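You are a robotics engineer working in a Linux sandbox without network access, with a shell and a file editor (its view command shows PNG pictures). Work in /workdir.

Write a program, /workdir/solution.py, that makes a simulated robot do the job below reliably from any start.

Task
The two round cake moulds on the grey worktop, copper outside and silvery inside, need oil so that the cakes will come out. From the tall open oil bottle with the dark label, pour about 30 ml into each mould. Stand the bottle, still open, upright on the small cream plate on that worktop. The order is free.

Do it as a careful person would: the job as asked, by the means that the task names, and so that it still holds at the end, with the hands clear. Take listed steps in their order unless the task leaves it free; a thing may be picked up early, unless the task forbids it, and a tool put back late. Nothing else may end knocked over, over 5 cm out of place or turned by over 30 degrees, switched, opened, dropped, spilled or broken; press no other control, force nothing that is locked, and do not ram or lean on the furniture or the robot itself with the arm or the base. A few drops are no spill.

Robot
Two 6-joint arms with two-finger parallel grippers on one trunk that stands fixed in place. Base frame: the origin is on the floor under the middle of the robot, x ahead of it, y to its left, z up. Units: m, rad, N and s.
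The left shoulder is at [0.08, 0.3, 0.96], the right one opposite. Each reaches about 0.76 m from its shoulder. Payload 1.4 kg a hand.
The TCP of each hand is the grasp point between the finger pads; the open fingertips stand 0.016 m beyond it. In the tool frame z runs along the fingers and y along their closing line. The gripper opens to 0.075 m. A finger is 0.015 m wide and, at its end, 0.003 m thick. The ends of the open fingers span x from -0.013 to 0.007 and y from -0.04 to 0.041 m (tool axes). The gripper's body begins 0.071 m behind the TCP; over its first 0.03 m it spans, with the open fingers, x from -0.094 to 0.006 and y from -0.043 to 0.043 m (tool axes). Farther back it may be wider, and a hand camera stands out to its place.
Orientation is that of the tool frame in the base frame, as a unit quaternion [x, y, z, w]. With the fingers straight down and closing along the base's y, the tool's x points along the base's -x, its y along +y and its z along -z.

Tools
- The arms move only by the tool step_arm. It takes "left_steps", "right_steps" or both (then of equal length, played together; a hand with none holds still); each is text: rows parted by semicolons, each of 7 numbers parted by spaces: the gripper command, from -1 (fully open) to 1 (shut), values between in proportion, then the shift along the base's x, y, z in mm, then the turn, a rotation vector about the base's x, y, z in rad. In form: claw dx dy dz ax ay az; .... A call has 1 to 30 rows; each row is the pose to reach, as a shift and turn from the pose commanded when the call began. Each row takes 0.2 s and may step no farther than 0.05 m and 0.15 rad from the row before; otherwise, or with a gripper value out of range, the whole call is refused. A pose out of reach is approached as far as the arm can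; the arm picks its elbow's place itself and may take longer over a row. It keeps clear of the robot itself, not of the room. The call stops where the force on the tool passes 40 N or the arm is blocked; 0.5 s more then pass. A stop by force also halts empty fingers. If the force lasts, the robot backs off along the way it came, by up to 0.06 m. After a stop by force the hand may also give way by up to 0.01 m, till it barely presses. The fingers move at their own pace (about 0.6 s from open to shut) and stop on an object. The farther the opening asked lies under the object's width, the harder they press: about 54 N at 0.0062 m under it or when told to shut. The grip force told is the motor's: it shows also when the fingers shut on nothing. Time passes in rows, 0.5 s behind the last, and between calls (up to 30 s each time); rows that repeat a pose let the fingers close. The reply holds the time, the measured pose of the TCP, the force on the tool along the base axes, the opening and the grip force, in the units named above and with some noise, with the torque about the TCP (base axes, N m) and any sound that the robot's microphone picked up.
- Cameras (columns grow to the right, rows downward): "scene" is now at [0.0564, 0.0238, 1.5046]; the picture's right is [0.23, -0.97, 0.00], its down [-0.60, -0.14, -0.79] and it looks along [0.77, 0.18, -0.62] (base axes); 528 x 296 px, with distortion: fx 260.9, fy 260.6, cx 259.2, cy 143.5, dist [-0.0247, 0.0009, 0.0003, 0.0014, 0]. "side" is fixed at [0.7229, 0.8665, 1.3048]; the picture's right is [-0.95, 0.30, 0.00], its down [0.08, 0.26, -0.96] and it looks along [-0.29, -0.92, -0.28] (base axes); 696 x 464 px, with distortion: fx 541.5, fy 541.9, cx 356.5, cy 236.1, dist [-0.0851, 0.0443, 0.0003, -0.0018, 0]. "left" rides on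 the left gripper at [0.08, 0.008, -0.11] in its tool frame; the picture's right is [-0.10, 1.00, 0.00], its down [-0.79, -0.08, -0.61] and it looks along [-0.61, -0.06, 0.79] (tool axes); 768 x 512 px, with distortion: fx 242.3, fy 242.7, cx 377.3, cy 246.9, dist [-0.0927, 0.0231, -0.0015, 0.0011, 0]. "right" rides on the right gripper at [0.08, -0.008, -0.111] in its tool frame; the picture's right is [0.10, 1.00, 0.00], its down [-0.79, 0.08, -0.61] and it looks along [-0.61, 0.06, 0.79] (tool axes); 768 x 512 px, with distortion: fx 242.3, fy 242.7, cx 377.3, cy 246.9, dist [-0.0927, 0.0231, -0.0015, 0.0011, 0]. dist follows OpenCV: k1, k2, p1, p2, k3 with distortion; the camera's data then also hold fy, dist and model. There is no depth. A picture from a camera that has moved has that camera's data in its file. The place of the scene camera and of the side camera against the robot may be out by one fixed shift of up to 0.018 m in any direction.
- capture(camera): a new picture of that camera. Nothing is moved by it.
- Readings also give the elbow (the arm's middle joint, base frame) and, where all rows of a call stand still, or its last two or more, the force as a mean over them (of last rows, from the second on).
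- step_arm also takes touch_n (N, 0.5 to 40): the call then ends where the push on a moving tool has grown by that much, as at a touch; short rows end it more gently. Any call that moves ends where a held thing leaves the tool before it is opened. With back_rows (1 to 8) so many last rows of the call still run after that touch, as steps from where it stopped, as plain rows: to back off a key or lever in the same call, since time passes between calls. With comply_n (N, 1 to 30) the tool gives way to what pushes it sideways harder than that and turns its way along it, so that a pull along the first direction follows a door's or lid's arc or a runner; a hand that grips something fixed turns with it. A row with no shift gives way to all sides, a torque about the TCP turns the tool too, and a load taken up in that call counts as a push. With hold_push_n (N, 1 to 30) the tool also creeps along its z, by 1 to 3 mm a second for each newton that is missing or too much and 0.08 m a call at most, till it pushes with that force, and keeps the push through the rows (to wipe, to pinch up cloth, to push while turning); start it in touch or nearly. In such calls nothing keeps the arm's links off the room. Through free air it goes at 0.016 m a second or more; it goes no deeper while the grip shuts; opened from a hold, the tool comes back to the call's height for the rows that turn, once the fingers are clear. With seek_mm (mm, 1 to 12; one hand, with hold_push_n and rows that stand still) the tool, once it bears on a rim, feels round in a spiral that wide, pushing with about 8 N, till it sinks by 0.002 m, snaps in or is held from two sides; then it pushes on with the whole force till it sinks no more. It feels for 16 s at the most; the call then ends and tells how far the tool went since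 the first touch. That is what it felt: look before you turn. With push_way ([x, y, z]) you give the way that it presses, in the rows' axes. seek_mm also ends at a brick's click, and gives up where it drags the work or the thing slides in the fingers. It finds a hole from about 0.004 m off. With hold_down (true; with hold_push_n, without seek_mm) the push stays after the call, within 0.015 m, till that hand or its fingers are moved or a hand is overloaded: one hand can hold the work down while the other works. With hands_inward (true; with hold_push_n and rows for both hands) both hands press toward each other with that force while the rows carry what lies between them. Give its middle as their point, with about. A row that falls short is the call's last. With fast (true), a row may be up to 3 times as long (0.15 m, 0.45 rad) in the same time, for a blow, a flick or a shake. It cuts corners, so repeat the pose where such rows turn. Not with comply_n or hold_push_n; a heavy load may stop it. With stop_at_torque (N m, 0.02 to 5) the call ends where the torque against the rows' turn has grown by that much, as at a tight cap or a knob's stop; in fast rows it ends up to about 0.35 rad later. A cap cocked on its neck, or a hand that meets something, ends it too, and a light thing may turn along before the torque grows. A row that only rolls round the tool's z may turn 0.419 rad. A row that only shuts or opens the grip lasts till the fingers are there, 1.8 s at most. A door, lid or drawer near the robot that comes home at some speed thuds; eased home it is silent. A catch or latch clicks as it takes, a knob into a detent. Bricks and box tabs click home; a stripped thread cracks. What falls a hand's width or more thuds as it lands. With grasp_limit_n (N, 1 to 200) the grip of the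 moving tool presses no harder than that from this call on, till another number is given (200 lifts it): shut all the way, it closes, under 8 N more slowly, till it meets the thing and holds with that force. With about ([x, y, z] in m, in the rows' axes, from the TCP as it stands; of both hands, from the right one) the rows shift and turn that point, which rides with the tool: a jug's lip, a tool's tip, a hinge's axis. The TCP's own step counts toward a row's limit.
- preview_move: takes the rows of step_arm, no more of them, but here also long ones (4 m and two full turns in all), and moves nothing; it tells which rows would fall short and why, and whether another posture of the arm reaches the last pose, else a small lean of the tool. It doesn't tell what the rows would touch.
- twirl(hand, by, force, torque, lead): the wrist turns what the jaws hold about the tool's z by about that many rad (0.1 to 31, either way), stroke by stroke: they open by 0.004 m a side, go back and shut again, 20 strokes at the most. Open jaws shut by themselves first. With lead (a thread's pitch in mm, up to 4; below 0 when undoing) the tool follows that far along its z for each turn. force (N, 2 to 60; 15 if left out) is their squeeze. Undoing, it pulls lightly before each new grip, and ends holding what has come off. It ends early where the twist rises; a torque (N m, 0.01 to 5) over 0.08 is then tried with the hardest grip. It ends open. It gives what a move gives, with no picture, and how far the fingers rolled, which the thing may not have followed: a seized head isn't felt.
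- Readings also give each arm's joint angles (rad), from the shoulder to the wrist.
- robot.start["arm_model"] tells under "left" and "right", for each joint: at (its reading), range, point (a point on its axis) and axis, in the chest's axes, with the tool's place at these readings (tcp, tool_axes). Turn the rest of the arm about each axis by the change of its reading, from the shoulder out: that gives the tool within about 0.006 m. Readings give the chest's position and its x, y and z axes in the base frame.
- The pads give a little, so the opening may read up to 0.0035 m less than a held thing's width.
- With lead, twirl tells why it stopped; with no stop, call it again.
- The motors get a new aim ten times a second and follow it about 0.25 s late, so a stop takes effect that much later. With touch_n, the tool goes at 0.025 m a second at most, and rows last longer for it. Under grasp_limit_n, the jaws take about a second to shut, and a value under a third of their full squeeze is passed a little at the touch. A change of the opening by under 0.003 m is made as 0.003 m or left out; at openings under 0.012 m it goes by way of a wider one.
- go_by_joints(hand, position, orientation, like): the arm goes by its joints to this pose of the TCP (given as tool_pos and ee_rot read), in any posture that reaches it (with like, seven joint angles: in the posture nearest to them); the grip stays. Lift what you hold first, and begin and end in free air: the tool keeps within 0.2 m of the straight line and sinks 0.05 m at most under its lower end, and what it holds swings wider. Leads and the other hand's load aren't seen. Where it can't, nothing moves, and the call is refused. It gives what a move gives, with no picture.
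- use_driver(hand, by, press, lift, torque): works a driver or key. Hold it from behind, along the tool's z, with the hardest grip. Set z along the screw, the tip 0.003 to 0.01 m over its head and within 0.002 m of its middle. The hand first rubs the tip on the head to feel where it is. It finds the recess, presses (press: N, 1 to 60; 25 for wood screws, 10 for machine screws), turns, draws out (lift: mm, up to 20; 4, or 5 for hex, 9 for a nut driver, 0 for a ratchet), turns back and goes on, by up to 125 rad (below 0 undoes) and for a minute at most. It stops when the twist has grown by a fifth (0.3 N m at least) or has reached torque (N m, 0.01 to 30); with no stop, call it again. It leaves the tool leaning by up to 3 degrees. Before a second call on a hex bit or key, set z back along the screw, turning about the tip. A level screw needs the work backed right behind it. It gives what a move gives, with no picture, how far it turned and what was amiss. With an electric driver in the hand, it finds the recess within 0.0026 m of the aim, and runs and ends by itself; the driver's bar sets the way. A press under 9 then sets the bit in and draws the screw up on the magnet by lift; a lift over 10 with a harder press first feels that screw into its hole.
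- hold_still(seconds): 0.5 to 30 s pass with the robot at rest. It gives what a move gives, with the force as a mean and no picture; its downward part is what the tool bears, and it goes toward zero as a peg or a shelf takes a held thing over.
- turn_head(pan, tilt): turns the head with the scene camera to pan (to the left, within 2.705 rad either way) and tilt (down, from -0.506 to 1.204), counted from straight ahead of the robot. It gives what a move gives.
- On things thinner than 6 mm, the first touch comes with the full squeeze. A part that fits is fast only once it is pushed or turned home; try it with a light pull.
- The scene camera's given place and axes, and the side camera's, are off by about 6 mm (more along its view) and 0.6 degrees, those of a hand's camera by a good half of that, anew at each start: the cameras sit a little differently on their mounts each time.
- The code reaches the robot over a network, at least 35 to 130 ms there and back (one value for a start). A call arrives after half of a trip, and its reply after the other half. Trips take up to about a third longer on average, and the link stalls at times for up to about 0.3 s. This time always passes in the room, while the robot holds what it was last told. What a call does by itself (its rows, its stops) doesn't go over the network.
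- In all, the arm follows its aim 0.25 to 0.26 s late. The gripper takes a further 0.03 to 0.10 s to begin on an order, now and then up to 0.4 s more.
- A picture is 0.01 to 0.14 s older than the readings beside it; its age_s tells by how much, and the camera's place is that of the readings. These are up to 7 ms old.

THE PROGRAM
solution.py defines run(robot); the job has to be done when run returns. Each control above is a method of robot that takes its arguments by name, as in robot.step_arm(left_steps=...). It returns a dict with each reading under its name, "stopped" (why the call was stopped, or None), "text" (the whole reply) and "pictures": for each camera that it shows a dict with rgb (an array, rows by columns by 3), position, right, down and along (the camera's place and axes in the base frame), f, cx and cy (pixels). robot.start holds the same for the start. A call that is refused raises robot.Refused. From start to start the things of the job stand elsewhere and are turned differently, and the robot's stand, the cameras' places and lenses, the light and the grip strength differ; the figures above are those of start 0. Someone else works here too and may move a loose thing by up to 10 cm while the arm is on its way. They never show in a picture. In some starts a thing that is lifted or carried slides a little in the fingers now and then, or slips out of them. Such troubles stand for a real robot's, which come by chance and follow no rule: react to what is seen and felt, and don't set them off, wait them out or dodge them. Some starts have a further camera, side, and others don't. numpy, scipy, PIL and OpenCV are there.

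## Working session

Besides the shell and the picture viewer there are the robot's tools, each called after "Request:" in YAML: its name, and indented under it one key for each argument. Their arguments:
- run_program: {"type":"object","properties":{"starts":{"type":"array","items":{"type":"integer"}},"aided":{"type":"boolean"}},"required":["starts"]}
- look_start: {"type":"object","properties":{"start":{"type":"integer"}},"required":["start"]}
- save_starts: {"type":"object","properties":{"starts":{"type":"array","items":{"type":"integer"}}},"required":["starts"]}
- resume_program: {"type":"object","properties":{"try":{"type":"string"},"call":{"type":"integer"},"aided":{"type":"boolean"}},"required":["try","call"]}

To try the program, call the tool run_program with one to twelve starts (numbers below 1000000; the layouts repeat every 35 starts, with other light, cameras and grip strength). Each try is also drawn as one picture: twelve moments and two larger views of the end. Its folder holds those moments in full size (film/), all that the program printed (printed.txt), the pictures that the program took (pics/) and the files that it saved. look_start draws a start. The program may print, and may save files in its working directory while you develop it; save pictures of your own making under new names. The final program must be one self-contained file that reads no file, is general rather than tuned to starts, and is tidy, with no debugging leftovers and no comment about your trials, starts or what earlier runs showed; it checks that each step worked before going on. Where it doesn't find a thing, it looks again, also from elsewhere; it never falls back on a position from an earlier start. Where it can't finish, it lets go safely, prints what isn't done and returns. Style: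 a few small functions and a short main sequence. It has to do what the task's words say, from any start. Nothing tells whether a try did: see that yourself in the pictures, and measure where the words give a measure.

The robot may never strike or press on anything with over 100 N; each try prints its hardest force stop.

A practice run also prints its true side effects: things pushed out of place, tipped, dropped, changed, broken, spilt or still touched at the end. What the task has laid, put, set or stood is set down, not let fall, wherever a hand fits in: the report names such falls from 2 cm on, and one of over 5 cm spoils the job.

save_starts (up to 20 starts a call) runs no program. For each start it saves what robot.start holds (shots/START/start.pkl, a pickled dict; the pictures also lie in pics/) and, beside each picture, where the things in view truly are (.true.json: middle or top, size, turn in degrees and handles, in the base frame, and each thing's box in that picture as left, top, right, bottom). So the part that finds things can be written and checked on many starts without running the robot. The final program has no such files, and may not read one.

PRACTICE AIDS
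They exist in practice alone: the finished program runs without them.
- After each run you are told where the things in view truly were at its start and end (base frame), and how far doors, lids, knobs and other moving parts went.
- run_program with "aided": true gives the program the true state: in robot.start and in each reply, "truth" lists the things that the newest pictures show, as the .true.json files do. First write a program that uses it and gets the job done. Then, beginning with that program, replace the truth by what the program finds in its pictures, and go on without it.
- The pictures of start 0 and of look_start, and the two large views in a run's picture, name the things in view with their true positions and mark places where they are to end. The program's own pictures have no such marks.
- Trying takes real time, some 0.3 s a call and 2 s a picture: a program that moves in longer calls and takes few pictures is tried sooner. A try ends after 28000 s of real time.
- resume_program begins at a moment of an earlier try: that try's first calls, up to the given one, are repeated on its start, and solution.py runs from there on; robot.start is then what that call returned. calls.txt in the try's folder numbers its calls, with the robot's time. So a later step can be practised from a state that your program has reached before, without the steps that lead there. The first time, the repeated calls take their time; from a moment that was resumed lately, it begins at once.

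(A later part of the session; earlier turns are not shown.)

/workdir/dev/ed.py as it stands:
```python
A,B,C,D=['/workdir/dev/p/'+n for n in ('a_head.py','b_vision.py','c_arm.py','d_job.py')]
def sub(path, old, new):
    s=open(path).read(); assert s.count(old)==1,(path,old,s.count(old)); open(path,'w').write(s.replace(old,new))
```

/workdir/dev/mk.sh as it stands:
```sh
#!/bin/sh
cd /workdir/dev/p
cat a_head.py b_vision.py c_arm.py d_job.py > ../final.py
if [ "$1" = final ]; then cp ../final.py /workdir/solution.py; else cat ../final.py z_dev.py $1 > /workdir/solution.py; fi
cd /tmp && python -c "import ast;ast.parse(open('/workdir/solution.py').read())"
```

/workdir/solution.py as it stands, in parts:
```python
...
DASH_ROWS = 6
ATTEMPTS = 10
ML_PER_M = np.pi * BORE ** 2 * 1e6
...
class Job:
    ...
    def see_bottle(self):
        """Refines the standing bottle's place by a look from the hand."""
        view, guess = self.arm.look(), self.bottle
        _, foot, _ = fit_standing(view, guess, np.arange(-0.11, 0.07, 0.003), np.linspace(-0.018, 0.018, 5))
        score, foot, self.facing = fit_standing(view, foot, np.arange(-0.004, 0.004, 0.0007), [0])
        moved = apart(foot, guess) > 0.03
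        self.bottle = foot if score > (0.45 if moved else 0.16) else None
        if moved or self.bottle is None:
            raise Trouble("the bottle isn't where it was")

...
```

```bash
cd /workdir && python - <<'E'
exec(open('/workdir/dev/ed.py').read())
sub(D,"(0.45 if moved else 0.16)","(0.45 if moved else 0.1)")
sub(A,"ATTEMPTS = 10","ATTEMPTS = 15")
E
sh dev/mk.sh; grep -n "ATTEMPTS\|0.45 if moved" solution.py; cat dev/sm.sh
```

```text
31:ATTEMPTS = 15
611:        self.bottle = foot if score > (0.45 if moved else 0.1) else None
889:    if not any(succeeds(robot, job.recover, job.work) for _ in range(ATTEMPTS)):
#!/bin/sh
# one-line summaries of all runs with this prefix
for d in /workdir/runs/$1*; do
  echo "$(basename $d) calls $(wc -l < $d/calls.txt): $(grep 'LEFT\|DASH\|TROUBLE\|== pick' $d/trace.txt | awk '/LEFT/{printf "%s ",$3} /DASH/{printf "(%.1f) ",$5} /== pick/{printf "| "} /TROUBLE/{$2="";printf "[%s] ",substr($0,1,70)}')"
  echo "   grips: $(grep 'hold grip' $d/trace.txt | awk '{g=int($4+.5);z=int($6); if(NR==1||(g-a)^2>3||(z-b)^2>5){printf "%s/%s ",g,z;a=g;b=z}}') maxlag $(grep -o 'lag *[0-9]* *[0-9.]*' $d/trace.txt | awk '$3>m{m=$3}END{print m}')"
done
```

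Request:
run_program:
  starts: [4027,4028,4029,4031,4033,4034,4037,4040,4041,4042,4044,4045]

```text
start 4027: the program ran to its end; ended at 221 s after 120 calls; force stops 0; side effects: none; picture: runs/037_start4027/film.png
truly, at the start (base frame, m): oil bottle middle [0.59, -0.189, 1.059], turned -58.0 degrees; copper cake mould middle [0.59, 0.13, 0.931], turned -90.0 degrees; copper cake mould middle [0.57, -0.05, 0.931], turned -90.0 degrees; dessert plate middle [0.566, -0.364, 0.901], turned 114.0 degrees; lid middle [0.5, -0.17, 0.898], turned -90.0 degrees; hob four zone key middle [0.504, 0.49, 0.896], slid to -0.0 (shut 0.0, open 0.002); oven temperature dial middle [0.479, 0.5, 0.764], turned to 0.0 degrees (shut 0.0, open 260.0); hob three zone key middle [0.504, 0.53, 0.896], slid to -0.0 (shut 0.0, open 0.002); hob two zone key middle [0.504, 0.57, 0.896], slid to -0.0 (shut 0.0, open 0.002); utensil drawer middle [0.656, -0.261, 0.753], slid to 0.0 (shut 0.0, open 0.359); hob one zone key middle [0.504, 0.61, 0.896], slid to -0.0 (shut 0.0, open 0.002); cutlery drawer middle [0.656, 0.142, 0.753], slid to 0.0 (shut 0.0, open 0.359); lamp button middle [0.765, 0.125, 0.908], slid to -0.0 (shut 0.0, open 0.004); tea towel middle [0.696, -0.457, 1.126], its own corners [[0.659, -0.503, 0.891], [0.601, -0.503, 0.951], [0.693, -0.453, 1.495], [0.661, -0.391, 1.111]], 8% lying open; kitchen roll middle [0.75, -0.115, 1.002], turned -90.0 degrees; bottle stopper middle [0.825, -0.2, 0.909], turned -90.0 degrees
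truly, at the end (base frame, m): oil bottle middle [0.564, -0.366, 1.064], turned -69.0 degrees; copper cake mould middle [0.59, 0.13, 0.931], turned -90.0 degrees; copper cake mould middle [0.57, -0.05, 0.931], turned -90.0 degrees; dessert plate middle [0.566, -0.364, 0.901], turned 114.0 degrees; hob four zone key middle [0.504, 0.49, 0.896], slid to -0.0 (shut 0.0, open 0.002); hob three zone key middle [0.504, 0.53, 0.896], slid to -0.0 (shut 0.0, open 0.002); hob two zone key middle [0.504, 0.57, 0.896], slid to -0.0 (shut 0.0, open 0.002); hob one zone key middle [0.504, 0.61, 0.896], slid to -0.0 (shut 0.0, open 0.002); oven temperature dial middle [0.479, 0.5, 0.764], turned to 0.0 degrees (shut 0.0, open 260.0); lid middle [0.5, -0.17, 0.898], turned -90.0 degrees; tea towel middle [0.696, -0.457, 1.126], its own corners [[0.659, -0.503, 0.891], [0.601, -0.503, 0.951], [0.693, -0.453, 1.495], [0.661, -0.391, 1.111]], 8% lying open
truly, parts that move: hob four zone key slides from 0 (shut) to 2 (open) mm: -0 at the start, -0 to -0 on the way, -0 at the end; oven temperature dial turns from 0 (shut) to 260 (open) degrees: 0 at the start, 0 to 0 on the way, 0 at the end; hob three zone key slides from 0 (shut) to 2 (open) mm: -0 at the start, -0 to -0 on the way, -0 at the end; hob two zone key slides from 0 (shut) to 2 (open) mm: -0 at the start, -0 to -0 on the way, -0 at the end; utensil drawer slides from 0 (shut) to 359 (open) mm: 0 at the start, 0 to 0 on the way, 0 at the end; hob one zone key slides from 0 (shut) to 2 (open) mm: -0 at the start, -0 to -0 on the way, -0 at the end; cutlery drawer slides from 0 (shut) to 359 (open) mm: 0 at the start, 0 to 0 on the way, 0 at the end; lamp button slides from 0 (shut) to 4 (open) mm: -0 at the start, -0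 to -0 on the way, -0 at the end
Done. The moulds got 29.1 and 28.3 ml.

start 4028: the program ran to its end; ended at 207 s after 109 calls; force stops 0; side effects: none; picture: runs/037_start4028/film.png
truly, at the start (base frame, m): oil bottle middle [0.63, 0.01, 1.059], turned -90.0 degrees; copper cake mould middle [0.59, 0.33, 0.931], turned -90.0 degrees; copper cake mould middle [0.57, 0.15, 0.931], turned -90.0 degrees; dessert plate middle [0.546, -0.164, 0.901], turned -121.0 degrees; lid middle [0.5, 0.03, 0.898], turned -90.0 degrees; cutlery drawer middle [0.656, 0.342, 0.753], slid to 0.0 (shut 0.0, open 0.359); lamp button middle [0.765, 0.325, 0.908], slid to -0.0 (shut 0.0, open 0.004); utensil drawer middle [0.656, -0.061, 0.753], slid to 0.0 (shut 0.0, open 0.359); tea towel middle [0.696, -0.257, 1.126], its own corners [[0.659, -0.303, 0.891], [0.601, -0.303, 0.951], [0.693, -0.253, 1.495], [0.661, -0.191, 1.111]], 8% lying open; battery table lamp middle [0.809, 0.325, 1.036], turned -90.0 degrees; oven temperature dial middle [0.479, 0.7, 0.764], turned to 0.0 degrees (shut 0.0, open 260.0); kitchen roll middle [0.75, 0.085, 1.002], turned -90.0 degrees
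truly, at the end (base frame, m): oil bottle middle [0.543, -0.166, 1.064], turned -98.0 degrees; copper cake mould middle [0.59, 0.33, 0.931], turned -90.0 degrees; copper cake mould middle [0.57, 0.15, 0.931], turned -90.0 degrees; dessert plate middle [0.546, -0.164, 0.901], turned -121.0 degrees; oven temperature dial middle [0.479, 0.7, 0.764], turned to 0.0 degrees (shut 0.0, open 260.0); tea towel middle [0.696, -0.257, 1.126], its own corners [[0.659, -0.303, 0.891], [0.601, -0.303, 0.951], [0.693, -0.253, 1.495], [0.661, -0.191, 1.111]], 8% lying open
truly, parts that move: cutlery drawer slides from 0 (shut) to 359 (open) mm: 0 at the start, 0 to 0 on the way, 0 at the end; lamp button slides from 0 (shut) to 4 (open) mm: -0 at the start, -0 to -0 on the way, -0 at the end; utensil drawer slides from 0 (shut) to 359 (open) mm: 0 at the start, 0 to 0 on the way, 0 at the end; oven temperature dial turns from 0 (shut) to 260 (open) degrees: 0 at the start, 0 to 0 on the way, 0 at the end
Done. The moulds got 28.7 and 27.7 ml.

start 4029: the program ran to its end; ended at 240 s after 135 calls; force stops 0; side effects: none; picture: runs/037_start4029/film.png
truly, at the start (base frame, m): oil bottle middle [0.63, -0.09, 1.059], turned -90.0 degrees; copper cake mould middle [0.59, 0.23, 0.931], turned -90.0 degrees; copper cake mould middle [0.57, 0.05, 0.931], turned -90.0 degrees; dessert plate middle [0.523, -0.251, 0.901], turned -90.0 degrees; cutlery drawer middle [0.656, 0.242, 0.753], slid to 0.0 (shut 0.0, open 0.359); lid middle [0.5, -0.07, 0.898], turned -90.0 degrees; hob four zone key middle [0.504, 0.59, 0.896], slid to -0.0 (shut 0.0, open 0.002); oven temperature dial middle [0.479, 0.6, 0.764], turned to 0.0 degrees (shut 0.0,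 open 260.0); lamp button middle [0.765, 0.225, 0.908], slid to -0.0 (shut 0.0, open 0.004); utensil drawer middle [0.656, -0.161, 0.753], slid to 0.0 (shut 0.0, open 0.359); battery table lamp middle [0.809, 0.225, 1.036], turned -90.0 degrees
truly, at the end (base frame, m): oil bottle middle [0.519, -0.255, 1.064], turned -99.0 degrees; copper cake mould middle [0.59, 0.23, 0.931], turned -90.0 degrees; copper cake mould middle [0.57, 0.05, 0.931], turned -90.0 degrees; dessert plate middle [0.523, -0.251, 0.901], turned -90.0 degrees; hob four zone key middle [0.504, 0.59, 0.896], slid to -0.0 (shut 0.0, open 0.002); oven temperature dial middle [0.479, 0.6, 0.764], turned to 0.0 degrees (shut 0.0, open 260.0); tea towel middle [0.696, -0.357, 1.126], its own corners [[0.659, -0.403, 0.891], [0.601, -0.403, 0.951], [0.693, -0.353, 1.495], [0.661, -0.291, 1.111]], 8% lying open; lid middle [0.5, -0.07, 0.898], turned -90.0 degrees
truly, parts that move: cutlery drawer slides from 0 (shut) to 359 (open) mm: 0 at the start, 0 to 0 on the way, 0 at the end; hob four zone key slides from 0 (shut) to 2 (open) mm: -0 at the start, -0 to -0 on the way, -0 at the end; oven temperature dial turns from 0 (shut) to 260 (open) degrees: 0 at the start, 0 to 0 on the way, 0 at the end; lamp button slides from 0 (shut) to 4 (open) mm: -0 at the start, -0 to -0 on the way, -0 at the end; utensil drawer slides from 0 (shut) to 359 (open) mm: 0 at the start, 0 to 0 on the way, 0 at the end
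Done. The moulds got 29.2 and 31.6 ml.

start 4031: the program ran to its end; ended at 205 s after 113 calls; force stops 0; side effects: none; picture: runs/037_start4031/film.png
truly, at the start (base frame, m): oil bottle middle [0.602, -0.136, 1.059], turned -1.0 degrees; copper cake mould middle [0.59, 0.18, 0.931], turned -90.0 degrees; copper cake mould middle [0.57, 0.0, 0.931], turned -90.0 degrees; dessert plate middle [0.535, -0.323, 0.901], turned -112.0 degrees; lid middle [0.5, -0.12, 0.898], turned -90.0 degrees; hob four zone key middle [0.504, 0.54, 0.896], slid to -0.0 (shut 0.0, open 0.002); oven temperature dial middle [0.479, 0.55, 0.764], turned to 0.0 degrees (shut 0.0, open 260.0); hob three zone key middle [0.504, 0.58, 0.896], slid to -0.0 (shut 0.0, open 0.002); utensil drawer middle [0.656, -0.211, 0.753], slid to 0.0 (shut 0.0, open 0.359); cutlery drawer middle [0.656, 0.192, 0.753], slid to 0.0 (shut 0.0, open 0.359); lamp button middle [0.765, 0.175, 0.908], slid to -0.0 (shut 0.0, open 0.004); tea towel middle [0.696, -0.407, 1.126], its own corners [[0.659, -0.453, 0.891], [0.601, -0.453, 0.951], [0.693, -0.403, 1.495], [0.661, -0.341, 1.111]], 8% lying open; kitchen roll middle [0.75, -0.065, 1.002], turned -90.0 degrees; battery table lamp middle [0.809, 0.175, 1.036], turned -90.0 degrees
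truly, at the end (base frame, m): oil bottle middle [0.533, -0.325, 1.064], turned -16.0 degrees; copper cake mould middle [0.59, 0.18, 0.931], turned -90.0 degrees; copper cake mould middle [0.57, 0.0, 0.931], turned -90.0 degrees; dessert plate middle [0.535, -0.323, 0.901], turned -112.0 degrees; hob four zone key middle [0.504, 0.54, 0.896], slid to -0.0 (shut 0.0, open 0.002); hob three zone key middle [0.504, 0.58, 0.896], slid to -0.0 (shut 0.0, open 0.002); oven temperature dial middle [0.479, 0.55, 0.764], turned to 0.0 degrees (shut 0.0, open 260.0); tea towel middle [0.696, -0.407, 1.126], its own corners [[0.659, -0.453, 0.891], [0.601, -0.453, 0.951], [0.693, -0.403, 1.495], [0.661, -0.341, 1.111]], 8% lying open; lid middle [0.5, -0.12, 0.898], turned -90.0 degrees
truly, parts that move: hob four zone key slides from 0 (shut) to 2 (open) mm: -0 at the start, -0 to -0 on the way, -0 at the end; oven temperature dial turns from 0 (shut) to 260 (open) degrees: 0 at the start, 0 to 0 on the way, 0 at the end; hob three zone key slides from 0 (shut) to 2 (open) mm: -0 at the start, -0 to -0 on the way, -0 at the end; utensil drawer slides from 0 (shut) to 359 (open) mm: 0 at the start, 0 to 0 on the way, 0 at the end; cutlery drawer slides from 0 (shut) to 359 (open) mm: 0 at the start, 0 to 0 on the way, 0 at the end; lamp button slides from 0 (shut) to 4 (open) mm: -0 at the start, -0 to -0 on the way, -0 at the end
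Done. The moulds got 28.0 and 29.9 ml.

start 4033: the program ran to its end; ended at 226 s after 129 calls; force stops 0; side effects: none; picture: runs/037_start4033/film.png
truly, at the start (base frame, m): oil bottle middle [0.758, -0.189, 1.059], turned -42.0 degrees; copper cake mould middle [0.64, 0.18, 0.931], turned -90.0 degrees; copper cake mould middle [0.62, 0.0, 0.931], turned -90.0 degrees; dessert plate middle [0.6, -0.273, 0.901], turned -5.0 degrees; lid middle [0.55, -0.12, 0.898], turned -90.0 degrees; hob four zone key middle [0.554, 0.54, 0.896], slid to -0.0 (shut 0.0, open 0.002); oven temperature dial middle [0.529, 0.55, 0.764], turned to 0.0 degrees (shut 0.0, open 260.0); hob three zone key middle [0.554, 0.58, 0.896], slid to -0.0 (shut 0.0, open 0.002); utensil drawer middle [0.706, -0.211, 0.753], slid to 0.0 (shut 0.0, open 0.359); cutlery drawer middle [0.706, 0.192, 0.753], slid to 0.0 (shut 0.0, open 0.359); hob two zone key middle [0.554, 0.62, 0.896], slid to -0.0 (shut 0.0, open 0.002); hob one zone key middle [0.554, 0.66, 0.896], slid to -0.0 (shut 0.0, open 0.002); tea towel middle [0.746, -0.407, 1.126], its own corners [[0.709, -0.453, 0.891], [0.651, -0.453, 0.951], [0.743, -0.403, 1.495], [0.711, -0.341, 1.111]], 8% lying open; lamp button middle [0.815, 0.175, 0.908], slid to -0.0 (shut 0.0, open 0.004)
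truly, at the end (base frame, m): oil bottle middle [0.602, -0.275, 1.064], turned -44.0 degrees; copper cake mould middle [0.64, 0.18, 0.931], turned -90.0 degrees; copper cake mould middle [0.62, 0.0, 0.931], turned -90.0 degrees; dessert plate middle [0.6, -0.273, 0.901], turned -5.0 degrees; hob four zone key middle [0.554, 0.54, 0.896], slid to -0.0 (shut 0.0, open 0.002); hob three zone key middle [0.554, 0.58, 0.896], slid to -0.0 (shut 0.0, open 0.002); hob two zone key middle [0.554, 0.62, 0.896], slid to -0.0 (shut 0.0, open 0.002); oven temperature dial middle [0.529, 0.55, 0.764], turned to 0.0 degrees (shut 0.0, open 260.0); hob one zone key middle [0.554, 0.66, 0.896], slid to -0.0 (shut 0.0, open 0.002); lid middle [0.55, -0.12, 0.898], turned -90.0 degrees; tea towel middle [0.746, -0.407, 1.126], its own corners [[0.709, -0.453, 0.891], [0.651, -0.453, 0.951], [0.743, -0.403, 1.495], [0.711, -0.341, 1.111]], 8% lying open
truly, parts that move: hob four zone key slides from 0 (shut) to 2 (open) mm: -0 at the start, -0 to -0 on the way, -0 at the end; oven temperature dial turns from 0 (shut) to 260 (open) degrees: 0 at the start, 0 to 0 on the way, 0 at the end; hob three zone key slides from 0 (shut) to 2 (open) mm: -0 at the start, -0 to -0 on the way, -0 at the end; utensil drawer slides from 0 (shut) to 359 (open) mm: 0 at the start, 0 to 0 on the way, 0 at the end; cutlery drawer slides from 0 (shut) to 359 (open) mm: 0 at the start, 0 to 0 on the way, 0 at the end; hob two zone key slides from 0 (shut) to 2 (open) mm: -0 at the start, -0 to -0 on the way, -0 at the end; hob one zone key slides from 0 (shut) to 2 (open) mm: -0 at the start, -0 to -0 on the way, -0 at the end; lamp button slides from 0 (shut) to 4 (open) mm: -0 at the start, -0 to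 -0 on the way, -0 at the end
Done. The moulds got 29.3 and 29.6 ml.

start 4034: the program ran to its end; ended at 259 s after 197 calls; force stops 0; side effects: none; picture: runs/037_start4034/film.png
truly, at the start (base frame, m): oil bottle middle [0.68, -0.14, 1.059], turned -90.0 degrees; copper cake mould middle [0.64, 0.18, 0.931], turned -90.0 degrees; copper cake mould middle [0.62, 0.0, 0.931], turned -90.0 degrees; dessert plate middle [0.61, -0.28, 0.901], turned -90.0 degrees; lid middle [0.55, -0.12, 0.898], turned -90.0 degrees; hob four zone key middle [0.554, 0.54, 0.896], slid to -0.0 (shut 0.0, open 0.002); oven temperature dial middle [0.529, 0.55, 0.764], turned to 0.0 degrees (shut 0.0, open 260.0); hob three zone key middle [0.554, 0.58, 0.896], slid to -0.0 (shut 0.0, open 0.002); utensil drawer middle [0.706, -0.211, 0.753], slid to 0.0 (shut 0.0, open 0.359); hob two zone key middle [0.554, 0.62, 0.896], slid to -0.0 (shut 0.0, open 0.002); cutlery drawer middle [0.706, 0.192, 0.753], slid to 0.0 (shut 0.0, open 0.359); hob one zone key middle [0.554, 0.66, 0.896], slid to -0.0 (shut 0.0, open 0.002); tea towel middle [0.746, -0.407, 1.126], its own corners [[0.709, -0.453, 0.891], [0.651, -0.453, 0.951], [0.743, -0.403, 1.495], [0.711, -0.341, 1.111]], 8% lying open; lamp button middle [0.815, 0.175, 0.908], slid to -0.0 (shut 0.0, open 0.004)
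truly, at the end (base frame, m): oil bottle middle [0.609, -0.287, 1.064], turned -99.0 degrees; copper cake mould middle [0.64, 0.18, 0.931], turned -90.0 degrees; copper cake mould middle [0.62, 0.0, 0.931], turned -90.0 degrees; dessert plate middle [0.61, -0.28, 0.901], turned -90.0 degrees; hob four zone key middle [0.554, 0.54, 0.896], slid to -0.0 (shut 0.0, open 0.002); hob three zone key middle [0.554, 0.58, 0.896], slid to -0.0 (shut 0.0, open 0.002); hob two zone key middle [0.554, 0.62, 0.896], slid to -0.0 (shut 0.0, open 0.002); oven temperature dial middle [0.529, 0.55, 0.764], turned to 0.0 degrees (shut 0.0, open 260.0); hob one zone key middle [0.554, 0.66, 0.896], slid to -0.0 (shut 0.0, open 0.002); lid middle [0.55, -0.12, 0.898], turned -90.0 degrees; tea towel middle [0.746, -0.407, 1.126], its own corners [[0.709, -0.453, 0.891], [0.651, -0.453, 0.951], [0.743, -0.403, 1.495], [0.711, -0.341, 1.111]], 8% lying open
truly, parts that move: hob four zone key slides from 0 (shut) to 2 (open) mm: -0 at the start, -0 to -0 on the way, -0 at the end; oven temperature dial turns from 0 (shut) to 260 (open) degrees: 0 at the start, 0 to 0 on the way, 0 at the end; hob three zone key slides from 0 (shut) to 2 (open) mm: -0 at the start, -0 to -0 on the way, -0 at the end; utensil drawer slides from 0 (shut) to 359 (open) mm: 0 at the start, 0 to 0 on the way, 0 at the end; hob two zone key slides from 0 (shut) to 2 (open) mm: -0 at the start, -0 to -0 on the way, -0 at the end; cutlery drawer slides from 0 (shut) to 359 (open) mm: 0 at the start, 0 to 0 on the way, 0 at the end; hob one zone key slides from 0 (shut) to 2 (open) mm: -0 at the start, -0 to -0 on the way, -0 at the end; lamp button slides from 0 (shut) to 4 (open) mm: -0 at the start, -0 to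 -0 on the way, -0 at the end
Done. The moulds got 28.0 and 28.4 ml.

start 4037: the program ran to its end; ended at 215 s after 122 calls; force stops 0; side effects: none; picture: runs/037_start4037/film.png
truly, at the start (base frame, m): oil bottle middle [0.63, -0.04, 1.059], turned -90.0 degrees; copper cake mould middle [0.59, 0.28, 0.931], turned -90.0 degrees; copper cake mould middle [0.605, 0.091, 0.931], turned -177.0 degrees; dessert plate middle [0.559, -0.213, 0.901], turned 143.0 degrees; cutlery drawer middle [0.656, 0.292, 0.753], slid to 0.0 (shut 0.0, open 0.359); lid middle [0.5, -0.02, 0.898], turned -90.0 degrees; utensil drawer middle [0.656, -0.111, 0.753], slid to 0.0 (shut 0.0, open 0.359); hob four zone key middle [0.504, 0.64, 0.896], slid to -0.0 (shut 0.0, open 0.002); lamp button middle [0.765, 0.275, 0.908], slid to -0.0 (shut 0.0, open 0.004); oven temperature dial middle [0.479, 0.65, 0.764], turned to 0.0 degrees (shut 0.0, open 260.0); tea towel middle [0.696, -0.307, 1.126], its own corners [[0.659, -0.353, 0.891], [0.601, -0.353, 0.951], [0.693, -0.303, 1.495], [0.661, -0.241, 1.111]], 8% lying open; battery table lamp middle [0.809, 0.275, 1.036], turned -90.0 degrees
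truly, at the end (base frame, m): oil bottle middle [0.556, -0.214, 1.064], turned -99.0 degrees; copper cake mould middle [0.59, 0.28, 0.931], turned -90.0 degrees; copper cake mould middle [0.605, 0.091, 0.931], turned -177.0 degrees; dessert plate middle [0.559, -0.213, 0.901], turned 143.0 degrees; hob four zone key middle [0.504, 0.64, 0.896], slid to -0.0 (shut 0.0, open 0.002); oven temperature dial middle [0.479, 0.65, 0.764], turned to 0.0 degrees (shut 0.0, open 260.0); tea towel middle [0.696, -0.307, 1.126], its own corners [[0.659, -0.353, 0.891], [0.601, -0.353, 0.951], [0.693, -0.303, 1.495], [0.661, -0.241, 1.111]], 8% lying open
truly, parts that move: cutlery drawer slides from 0 (shut) to 359 (open) mm: 0 at the start, 0 to 0 on the way, 0 at the end; utensil drawer slides from 0 (shut) to 359 (open) mm: 0 at the start, 0 to 0 on the way, 0 at the end; hob four zone key slides from 0 (shut) to 2 (open) mm: -0 at the start, -0 to -0 on the way, -0 at the end; lamp button slides from 0 (shut) to 4 (open) mm: -0 at the start, -0 to -0 on the way, -0 at the end; oven temperature dial turns from 0 (shut) to 260 (open) degrees: 0 at the start, 0 to 0 on the way, 0 at the end
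Done. The moulds got 27.6 and 28.1 ml.

start 4040: the program ran to its end; ended at 238 s after 131 calls; force stops 0; side effects: none; picture: runs/037_start4040/film.png
truly, at the start (base frame, m): oil bottle middle [0.694, -0.189, 1.059], turned 107.0 degrees; copper cake mould middle [0.64, 0.13, 0.931], turned -90.0 degrees; copper cake mould middle [0.62, -0.05, 0.931], turned -90.0 degrees; dessert plate middle [0.583, -0.368, 0.901], turned -7.0 degrees; lid middle [0.55, -0.17, 0.898], turned -90.0 degrees; hob four zone key middle [0.554, 0.49, 0.896], slid to -0.0 (shut 0.0, open 0.002); oven temperature dial middle [0.529, 0.5, 0.764], turned to 0.0 degrees (shut 0.0, open 260.0); hob three zone key middle [0.554, 0.53, 0.896], slid to -0.0 (shut 0.0, open 0.002); hob two zone key middle [0.554, 0.57, 0.896], slid to -0.0 (shut 0.0, open 0.002); utensil drawer middle [0.706, -0.261, 0.753], slid to 0.0 (shut 0.0, open 0.359); hob one zone key middle [0.554, 0.61, 0.896], slid to -0.0 (shut 0.0, open 0.002); cutlery drawer middle [0.706, 0.142, 0.753], slid to 0.0 (shut 0.0, open 0.359)
truly, at the end (base frame, m): oil bottle middle [0.583, -0.372, 1.064], turned 99.0 degrees; copper cake mould middle [0.64, 0.13, 0.931], turned -90.0 degrees; copper cake mould middle [0.62, -0.05, 0.931], turned -90.0 degrees; dessert plate middle [0.583, -0.368, 0.901], turned -7.0 degrees; hob four zone key middle [0.554, 0.49, 0.896], slid to -0.0 (shut 0.0, open 0.002); hob three zone key middle [0.554, 0.53, 0.896], slid to -0.0 (shut 0.0, open 0.002); hob two zone key middle [0.554, 0.57, 0.896], slid to -0.0 (shut 0.0, open 0.002); oven temperature dial middle [0.529, 0.5, 0.764], turned to 0.0 degrees (shut 0.0, open 260.0); hob one zone key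 middle [0.554, 0.61, 0.896], slid to -0.0 (shut 0.0, open 0.002); lid middle [0.55, -0.17, 0.898], turned -90.0 degrees; tea towel middle [0.746, -0.457, 1.126], its own corners [[0.709, -0.503, 0.891], [0.651, -0.503, 0.951], [0.743, -0.453, 1.495], [0.711, -0.391, 1.111]], 8% lying open
truly, parts that move: hob four zone key slides from 0 (shut) to 2 (open) mm: -0 at the start, -0 to -0 on the way, -0 at the end; oven temperature dial turns from 0 (shut) to 260 (open) degrees: 0 at the start, 0 to 0 on the way, 0 at the end; hob three zone key slides from 0 (shut) to 2 (open) mm: -0 at the start, -0 to -0 on the way, -0 at the end; hob two zone key slides from 0 (shut) to 2 (open) mm: -0 at the start, -0 to -0 on the way, -0 at the end; utensil drawer slides from 0 (shut) to 359 (open) mm: 0 at the start, 0 to 0 on the way, 0 at the end; hob one zone key slides from 0 (shut) to 2 (open) mm: -0 at the start, -0 to -0 on the way, -0 at the end; cutlery drawer slides from 0 (shut) to 359 (open) mm: 0 at the start, 0 to 0 on the way, 0 at the end; lamp button slides from 0 (shut) to 4 (open) mm: -0 at the start, -0 to -0 on the way, -0 at the end
Done. The moulds got 29.2 and 28.4 ml.

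start 4041: the program ran to its end; ended at 435 s after 215 calls; force stops 0; side effects: none; picture: runs/037_start4041/film.png
truly, at the start (base frame, m): oil bottle middle [0.707, -0.197, 1.059], turned -95.0 degrees; copper cake mould middle [0.702, 0.134, 0.931], turned -178.0 degrees; copper cake mould middle [0.628, -0.043, 0.931], turned -179.0 degrees; dessert plate middle [0.655, -0.372, 0.901], turned 143.0 degrees; lid middle [0.6, -0.17, 0.898], turned -90.0 degrees; hob four zone key middle [0.604, 0.49, 0.896], slid to -0.0 (shut 0.0, open 0.002); oven temperature dial middle [0.579, 0.5, 0.764], turned to 0.0 degrees (shut 0.0, open 260.0); hob three zone key middle [0.604, 0.53, 0.896], slid to -0.0 (shut 0.0, open 0.002); hob two zone key middle [0.604, 0.57, 0.896], slid to -0.0 (shut 0.0, open 0.002); hob one zone key middle [0.604, 0.61, 0.896], slid to -0.0 (shut 0.0, open 0.002); utensil drawer middle [0.756, -0.261, 0.753], slid to 0.0 (shut 0.0, open 0.359); cutlery drawer middle [0.756, 0.142, 0.753], slid to 0.0 (shut 0.0, open 0.359)
truly, at the end (base frame, m): oil bottle middle [0.66, -0.36, 1.064], turned -109.0 degrees; copper cake mould middle [0.702, 0.134, 0.931], turned -178.0 degrees; copper cake mould middle [0.628, -0.043, 0.931], turned -179.0 degrees; dessert plate middle [0.655, -0.372, 0.901], turned 143.0 degrees; hob four zone key middle [0.604, 0.49, 0.896], slid to -0.0 (shut 0.0, open 0.002); hob three zone key middle [0.604, 0.53, 0.896], slid to -0.0 (shut 0.0, open 0.002); hob two zone key middle [0.604, 0.57, 0.896], slid to -0.0 (shut 0.0, open 0.002); oven temperature dial middle [0.579, 0.5, 0.764], turned to 0.0 degrees (shut 0.0, open 260.0); hob one zone key middle [0.604, 0.61, 0.896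], slid to -0.0 (shut 0.0, open 0.002); lid middle [0.6, -0.17, 0.898], turned -90.0 degrees
truly, parts that move: hob four zone key slides from 0 (shut) to 2 (open) mm: -0 at the start, -0 to -0 on the way, -0 at the end; oven temperature dial turns from 0 (shut) to 260 (open) degrees: 0 at the start, 0 to 0 on the way, 0 at the end; hob three zone key slides from 0 (shut) to 2 (open) mm: -0 at the start, -0 to -0 on the way, -0 at the end; hob two zone key slides from 0 (shut) to 2 (open) mm: -0 at the start, -0 to -0 on the way, -0 at the end; hob one zone key slides from 0 (shut) to 2 (open) mm: -0 at the start, -0 to -0 on the way, -0 at the end; utensil drawer slides from 0 (shut) to 359 (open) mm: 0 at the start, 0 to 0 on the way, 0 at the end; cutlery drawer slides from 0 (shut) to 359 (open) mm: 0 at the start, 0 to 0 on the way, 0 at the end; lamp button slides from 0 (shut) to 4 (open) mm: -0 at the start, -0 to -0 on the way, -0 at the end
Trouble: the hand has come up without the bottle's weight.
Trouble: the right arm was stopped: stopped in row 14 (right hand): the arm was blocked; the commanded pose is now the measured one.
Trouble: the bottle has slid in the fingers.
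Done. The moulds got 30.1 and 29.6 ml.

start 4042: the program ran to its end; ended at 219 s after 122 calls; force stops 0; side effects: none; picture: runs/037_start4042/film.png
truly, at the start (base frame, m): oil bottle middle [0.63, -0.09, 1.059], turned -90.0 degrees; copper cake mould middle [0.59, 0.23, 0.931], turned -90.0 degrees; copper cake mould middle [0.57, 0.05, 0.931], turned -90.0 degrees; dessert plate middle [0.557, -0.265, 0.901], turned -20.0 degrees; lid middle [0.5, -0.07, 0.898], turned -90.0 degrees; cutlery drawer middle [0.656, 0.242, 0.753], slid to 0.0 (shut 0.0, open 0.359); hob four zone key middle [0.504, 0.59, 0.896], slid to -0.0 (shut 0.0, open 0.002); utensil drawer middle [0.656, -0.161, 0.753], slid to 0.0 (shut 0.0, open 0.359); oven temperature dial middle [0.479, 0.6, 0.764], turned to 0.0 degrees (shut 0.0, open 260.0); lamp button middle [0.765, 0.225, 0.908], slid to -0.0 (shut 0.0, open 0.004); tea towel middle [0.696, -0.357, 1.126], its own corners [[0.659, -0.403, 0.891], [0.601, -0.403, 0.951], [0.693, -0.353, 1.495], [0.661, -0.291, 1.111]], 8% lying open; battery table lamp middle [0.809, 0.225, 1.036], turned -90.0 degrees
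truly, at the end (base frame, m): oil bottle middle [0.556, -0.266, 1.064], turned -99.0 degrees; copper cake mould middle [0.59, 0.23, 0.931], turned -90.0 degrees; copper cake mould middle [0.57, 0.05, 0.931], turned -90.0 degrees; dessert plate middle [0.557, -0.265, 0.901], turned -19.0 degrees; hob four zone key middle [0.504, 0.59, 0.896], slid to -0.0 (shut 0.0, open 0.002); oven temperature dial middle [0.479, 0.6, 0.764], turned to 0.0 degrees (shut 0.0, open 260.0); tea towel middle [0.696, -0.357, 1.126], its own corners [[0.659, -0.403, 0.891], [0.601, -0.403, 0.951], [0.693, -0.353, 1.495], [0.661, -0.291, 1.111]], 8% lying open; lid middle [0.5, -0.07, 0.898], turned -90.0 degrees
truly, parts that move: cutlery drawer slides from 0 (shut) to 359 (open) mm: 0 at the start, 0 to 0 on the way, 0 at the end; hob four zone key slides from 0 (shut) to 2 (open) mm: -0 at the start, -0 to -0 on the way, -0 at the end; utensil drawer slides from 0 (shut) to 359 (open) mm: 0 at the start, 0 to 0 on the way, 0 at the end; oven temperature dial turns from 0 (shut) to 260 (open) degrees: 0 at the start, 0 to 0 on the way, 0 at the end; lamp button slides from 0 (shut) to 4 (open) mm: -0 at the start, -0 to -0 on the way, -0 at the end
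Done. The moulds got 28.5 and 28.9 ml.

start 4044: the program ran to its end; ended at 211 s after 115 calls; force stops 0; side effects: none; picture: runs/037_start4044/film.png
truly, at the start (base frame, m): oil bottle middle [0.698, -0.084, 1.059], turned 81.0 degrees; copper cake mould middle [0.596, 0.289, 0.931], turned -90.0 degrees; copper cake mould middle [0.549, 0.096, 0.931], turned -177.0 degrees; dessert plate middle [0.526, -0.205, 0.901], turned 86.0 degrees; cutlery drawer middle [0.656, 0.292, 0.753], slid to 0.0 (shut 0.0, open 0.359); lid middle [0.5, -0.02, 0.898], turned -90.0 degrees; utensil drawer middle [0.656, -0.111, 0.753], slid to 0.0 (shut 0.0, open 0.359); lamp button middle [0.765, 0.275, 0.908], slid to -0.0 (shut 0.0, open 0.004); oven temperature dial middle [0.479, 0.65, 0.764], turned to 0.0 degrees (shut 0.0, open 260.0); tea towel middle [0.696, -0.307, 1.126], its own corners [[0.659, -0.353, 0.891], [0.601, -0.353, 0.951], [0.693, -0.303, 1.495], [0.661, -0.241, 1.111]], 8% lying open; battery table lamp middle [0.809, 0.275, 1.036], turned -90.0 degrees
truly, at the end (base frame, m): oil bottle middle [0.521, -0.208, 1.064], turned 76.0 degrees; copper cake mould middle [0.596, 0.289, 0.931], turned -90.0 degrees; copper cake mould middle [0.549, 0.096, 0.931], turned -177.0 degrees; dessert plate middle [0.526, -0.205, 0.901], turned 86.0 degrees; oven temperature dial middle [0.479, 0.65, 0.764], turned to 0.0 degrees (shut 0.0, open 260.0); tea towel middle [0.696, -0.307, 1.126], its own corners [[0.659, -0.353, 0.891], [0.601, -0.353, 0.951], [0.693, -0.303, 1.495], [0.661, -0.241, 1.111]], 8% lying open
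truly, parts that move: cutlery drawer slides from 0 (shut) to 359 (open) mm: 0 at the start, 0 to 0 on the way, 0 at the end; utensil drawer slides from 0 (shut) to 359 (open) mm: 0 at the start, 0 to 0 on the way, 0 at the end; lamp button slides from 0 (shut) to 4 (open) mm: -0 at the start, -0 to -0 on the way, -0 at the end; oven temperature dial turns from 0 (shut) to 260 (open) degrees: 0 at the start, 0 to 0 on the way, 0 at the end
Done. The moulds got 31.6 and 28.5 ml.

start 4045: the program ran to its end; ended at 223 s after 123 calls; force stops 0; side effects: none; picture: runs/037_start4045/film.png
truly, at the start (base frame, m): oil bottle middle [0.714, -0.133, 1.059], turned -179.0 degrees; copper cake mould middle [0.69, 0.18, 0.931], turned -90.0 degrees; copper cake mould middle [0.67, 0.0, 0.931], turned -90.0 degrees; dessert plate middle [0.636, -0.307, 0.901], turned -113.0 degrees; lid middle [0.6, -0.12, 0.898], turned -90.0 degrees; hob four zone key middle [0.604, 0.54, 0.896], slid to -0.0 (shut 0.0, open 0.002); oven temperature dial middle [0.579, 0.55, 0.764], turned to 0.0 degrees (shut 0.0, open 260.0); hob three zone key middle [0.604, 0.58, 0.896], slid to -0.0 (shut 0.0, open 0.002); hob two zone key middle [0.604, 0.62, 0.896], slid to -0.0 (shut 0.0, open 0.002); utensil drawer middle [0.756, -0.211, 0.753], slid to 0.0 (shut 0.0, open 0.359); cutlery drawer middle [0.756, 0.192, 0.753], slid to 0.0 (shut 0.0, open 0.359); hob one zone key middle [0.604, 0.66, 0.896], slid to -0.0 (shut 0.0, open 0.002)
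truly, at the end (base frame, m): oil bottle middle [0.637, -0.307, 1.064], turned 172.0 degrees; copper cake mould middle [0.69, 0.18, 0.931], turned -90.0 degrees; copper cake mould middle [0.67, 0.0, 0.931], turned -90.0 degrees; dessert plate middle [0.636, -0.307, 0.901], turned -113.0 degrees; hob four zone key middle [0.604, 0.54, 0.896], slid to -0.0 (shut 0.0, open 0.002); hob three zone key middle [0.604, 0.58, 0.896], slid to -0.0 (shut 0.0, open 0.002); hob two zone key middle [0.604, 0.62, 0.896], slid to -0.0 (shut 0.0, open 0.002); oven temperature dial middle [0.579, 0.55, 0.764], turned to 0.0 degrees (shut 0.0, open 260.0); hob one zone key middle [0.604, 0.66, 0.896], slid to -0.0 (shut 0.0, open 0.002); lid middle [0.6, -0.12, 0.898], turned -90.0 degrees
truly, parts that move: hob four zone key slides from 0 (shut) to 2 (open) mm: -0 at the start, -0 to -0 on the way, -0 at the end; oven temperature dial turns from 0 (shut) to 260 (open) degrees: 0 at the start, 0 to 0 on the way, 0 at the end; hob three zone key slides from 0 (shut) to 2 (open) mm: -0 at the start, -0 to -0 on the way, -0 at the end; hob two zone key slides from 0 (shut) to 2 (open) mm: -0 at the start, -0 to -0 on the way, -0 at the end; utensil drawer slides from 0 (shut) to 359 (open) mm: 0 at the start, 0 to 0 on the way, 0 at the end; cutlery drawer slides from 0 (shut) to 359 (open) mm: 0 at the start, 0 to 0 on the way, 0 at the end; hob one zone key slides from 0 (shut) to 2 (open) mm: -0 at the start, -0 to -0 on the way, -0 at the end; lamp button slides from 0 (shut) to 4 (open) mm: -0 at the start, -0 to -0 on the way, -0 at the end
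Done. The moulds got 29.2 and 27.7 ml.
```

```bash
cd /workdir; sh dev/sm.sh 037 | cut -c1-330; grep -n -B8 -A22 "was stopped" runs/037_start4041/trace.txt | cut -c1-170
```

```text
037_start4027 calls 120: | 152.2 (94.7) 139.0 (95.2) 124.8 (93.8) 124.8 (94.3) 123.1 123.4 (96.7) 109.1 (97.1) 97.2 (96.0) 95.1 
   grips: 123/-3 121/-5  maxlag 9.2
037_start4028 calls 109: | 158.7 (94.3) 147.7 (95.0) 131.8 (93.6) 132.2 (94.3) 130.0 132.6 (96.3) 118.1 (96.7) 104.9 
   grips: 120/-3  maxlag 9.5
037_start4029 calls 135: | 134.6 (95.7) 123.8 (96.5) 112.9 (96.0) 105.4 105.3 (97.5) 92.7 (98.1) 81.0 (97.2) 79.4 (97.3) 78.7 (97.5) 73.7 
   grips: 118/-6 118/-2  maxlag 8.5
037_start4031 calls 113: | 123.3 (96.4) 111.2 (97.1) 98.2 (96.0) 95.2 98.2 (97.9) 89.2 (98.6) 74.6 (97.8) 68.3 
   grips: 121/-2 121/1 119/-2  maxlag 8.9
037_start4033 calls 129: | 131.6 (95.9) 120.5 (96.6) 109.0 (96.0) 105.8 (95.8) 102.2 103.4 (97.8) 88.0 (98.1) 79.5 (97.5) 73.8 
   grips: 122/0 120/-2  maxlag 11.3
037_start4034 calls 197: | 136.5 (95.6) 125.5 (96.3) 117.8 (96.3) 109.8 (95.4) 108.5 109.9 (97.7) 96.4 (98.2) 86.5 (97.5) 81.5 
   grips: 122/-2 120/-2  maxlag 8.9
037_start4037 calls 122: | 126.7 (96.2) 115.1 (96.9) 103.2 (96.1) 99.1 97.6 (98.0) 81.2 (98.2) 70.3 (96.9) 69.5 
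   grips: 121/-3 119/-3 121/-1 119/-3  maxlag 9.0
037_start4040 calls 131: | 144.9 (95.1) 132.6 (95.8) 124.8 (95.6) 119.0 (95.0) 117.8 (95.0) 115.7 116.8 (97.3) 102.0 (97.7) 91.5 (96.8) 88.4 
   grips: 121/-4 124/-4 130/-5  maxlag 9.5
037_start4041 calls 215: | [58.0  the hand has come up without the bottle's weight] | [113.1  the right arm was stopped: stopped in row 14 (right hand): the ] | 157.9 (94.3) 150.2 (95.1) 138.0 (94.9) 133.3 (94.6) 127.7 128.9 (96.3) 120.1 (97.1) 108.2 [283.2  the bottle has slid in the fingers] | 106.6 (96.8) 100.4 (96.0) 97.8 
   grips: 116/-4 120/-4 124/-5 127/-6 130/-6 130/-9 138/-9 122/-5  maxlag 10.1
037_start4042 calls 122: | 161.6 (94.1) 150.6 (94.8) 136.6 (93.8) 134.7 (93.7) 133.0 134.5 (95.9) 124.2 (96.7) 107.9 (95.3) 105.6 
   grips: 123/-3 121/-4 123/-1 121/-4  maxlag 9.2
037_start4044 calls 115: | 125.2 (96.3) 110.2 (96.7) 103.6 (96.4) 98.7 (95.9) 93.7 94.9 (97.9) 81.2 (98.4) 66.3 
   grips: 121/0 120/-3  maxlag 9.4
037_start4045 calls 123: | 137.4 (95.6) 125.9 (96.3) 111.5 (95.0) 109.9 (94.9) 108.2 108.9 (97.3) 96.4 (97.9) 84.9 (97.1) 81.1 
   grips: 124/-1 122/-2 124/-1 122/-2  maxlag 9.1
46-  86.0    standing e [nan nan] z 0.8937 phi 0 sc 1.04
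47-  94.7 c33 move r 0 0.621 -0.207 1.018 err [0.3 2.4 4. ] [-0.  -0.6  0.1] dq [ 0.3 -0.1 -0.2 -0.3  0.2 -0.1] lag 14  1.7 op 74.8
48-  94.7 c34 look pic 11 bias [ 2.2 -0.8 -2.7] 
49-  94.7    standing e [nan nan] z 0.8908 phi 320 sc 0.73
50- 102.0 c35 move r 0 0.626 -0.206 1.014 err [ 0.1  2.2 -3.9] [-0.1  0.2  0.4] dq [ 0.2  0.4  0.1 -0.4 -0.2 -0. ] lag 10  1.3 op 74.8
51- 103.4 c36 move r 0 0.626 -0.206 1.014 err [-0.1 -1.  -4.6] [-0.2  0.7 -0.4] dq [ 0.   0.3 -0.   0.4  0.5  0. ] lag  6  0.7 op 74.8
52- 104.8 c37 move r 0 0.626 -0.206 1.014 err [-0.9 -0.2  2.1] [ 0.  -0.2  0.2] dq [-0.1 -0.4  0.2 -0.1 -0.3 -0. ] lag  9  1.1 op 74.8
53- 107.1 c38 move r 0 0.679 -0.201 1.013 err [ 0.4 -1.4  1.3] [ 0.  -0.4  0. ] dq [-0.2 -0.1  0.1 -0.4 -0.2 -0.1] lag 10  1.3 op 74.8
54: 113.1 TROUBLE the right arm was stopped: stopped in row 14 (right hand): the arm was blocked; the commanded pose is now the measured one
55- 113.1 == lower
56- 115.7 c43 move r 1 0.679 -0.201 1.002 err [ 2.5 -1.5 14.3] [ 0.3 -2.2 -0.4] dq [-0.1 -0.6 -0.4 -1.2  0.3 -0.1] lag 31  5.7 op 59.5
57- 118.2 c44 move r 0 0.681 -0.202 1.016 err [ 0.2  0.3 -2.6] [0.1 0.2 0.1] dq [-0.   0.3  0.  -0.  -0.1  0.1] lag  8  1.0 op 59.5
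58- 118.2 c45 look pic 12 bias [ 2.1 -0.7 -2.7] 
59- 118.2 == let_go
60- 124.0 c47 move r 0 0.532 -0.217 1.028 err [ 0.7  1.4 -0.3] [-0.1  0.   0.2] dq [ 0.2  0.2 -0.2 -0.   0.  -0.1] lag  8  1.2 op 74.5
61- 124.0 == recover
62- 124.0 == let_go
63- 129.5 c49 move r 0 0.384 -0.231 1.043 err [-0.5  0.2 -2.5] [ 0.2  0.4 -0.1] dq [0.1 0.1 0.2 0.1 0.2 0.3] lag  4  0.9 op 74.5
64- 129.5 == pick_up
65- 131.6 c50 move r 0 0.467 -0.222 1.032 err [ 1.4 -0.  -1.2] [ 0.4  0.2 -0.1] dq [-0.1  0.5 -0.2 -0.2 -0.1  0.4] lag  7  1.2 op 74.5
66- 131.6 c51 look pic 13 bias [ 1.9 -0.7 -2.8] 
67- 131.6    standing e [nan nan] z 0.8921 phi 0 sc 1.03
68- 140.7 c52 move r 0 0.551 -0.216 1.024 err [-0.3  0.2  4.1] [ 0.2 -0.5  0.1] dq [-0.  -0.4 -0.  -0.1 -0.1  0.1] lag 11  1.7 op 74.5
69- 140.7 c53 look pic 14 bias [ 2.  -0.7 -2.8] 
70- 140.7    standing e [nan nan] z 0.8913 phi 0 sc 0.82
71- 149.3 c54 move r 0 0.618 -0.209 1.016 err [-2.   0.1  2.2] [-0.2 -0.2 -0. ] dq [ 0.1 -0.6  0.4  0.   0.1 -0.2] lag 13  1.7 op 74.5
72- 149.3 c55 look pic 15 bias [ 2.  -0.6 -2.8] 
73- 149.3    standing e [nan nan] z 0.8912 phi 0 sc 0.72
74- 157.1 c56 move r 0 0.628 -0.208 1.015 err [ 0.4  0.  -1.3] [-0.1  0.3  0.2] dq [-0.1  0.2 -0.2  0.3 -0.3 -0.1] lag 11  1.3 op 74.5
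75- 159.4 c57 move r 0 0.681 -0.203 1.013 err [ 1.5  0.7 -2.6] [-0.2  0.1 -0.1] dq [ 0.1  0.5 -0.4 -0.   0.3 -0.1] lag 10  1.3 op 74.5
76- 164.9 c59 move r 1 0.681 -0.202 1.062 err [-4.2 -0.7 -8.4] [-0.3  1.5 -0. ] dq [ 0.  -0.4  1.1  0.9  0.   0. ] lag 54  9.3 op 59.5
```

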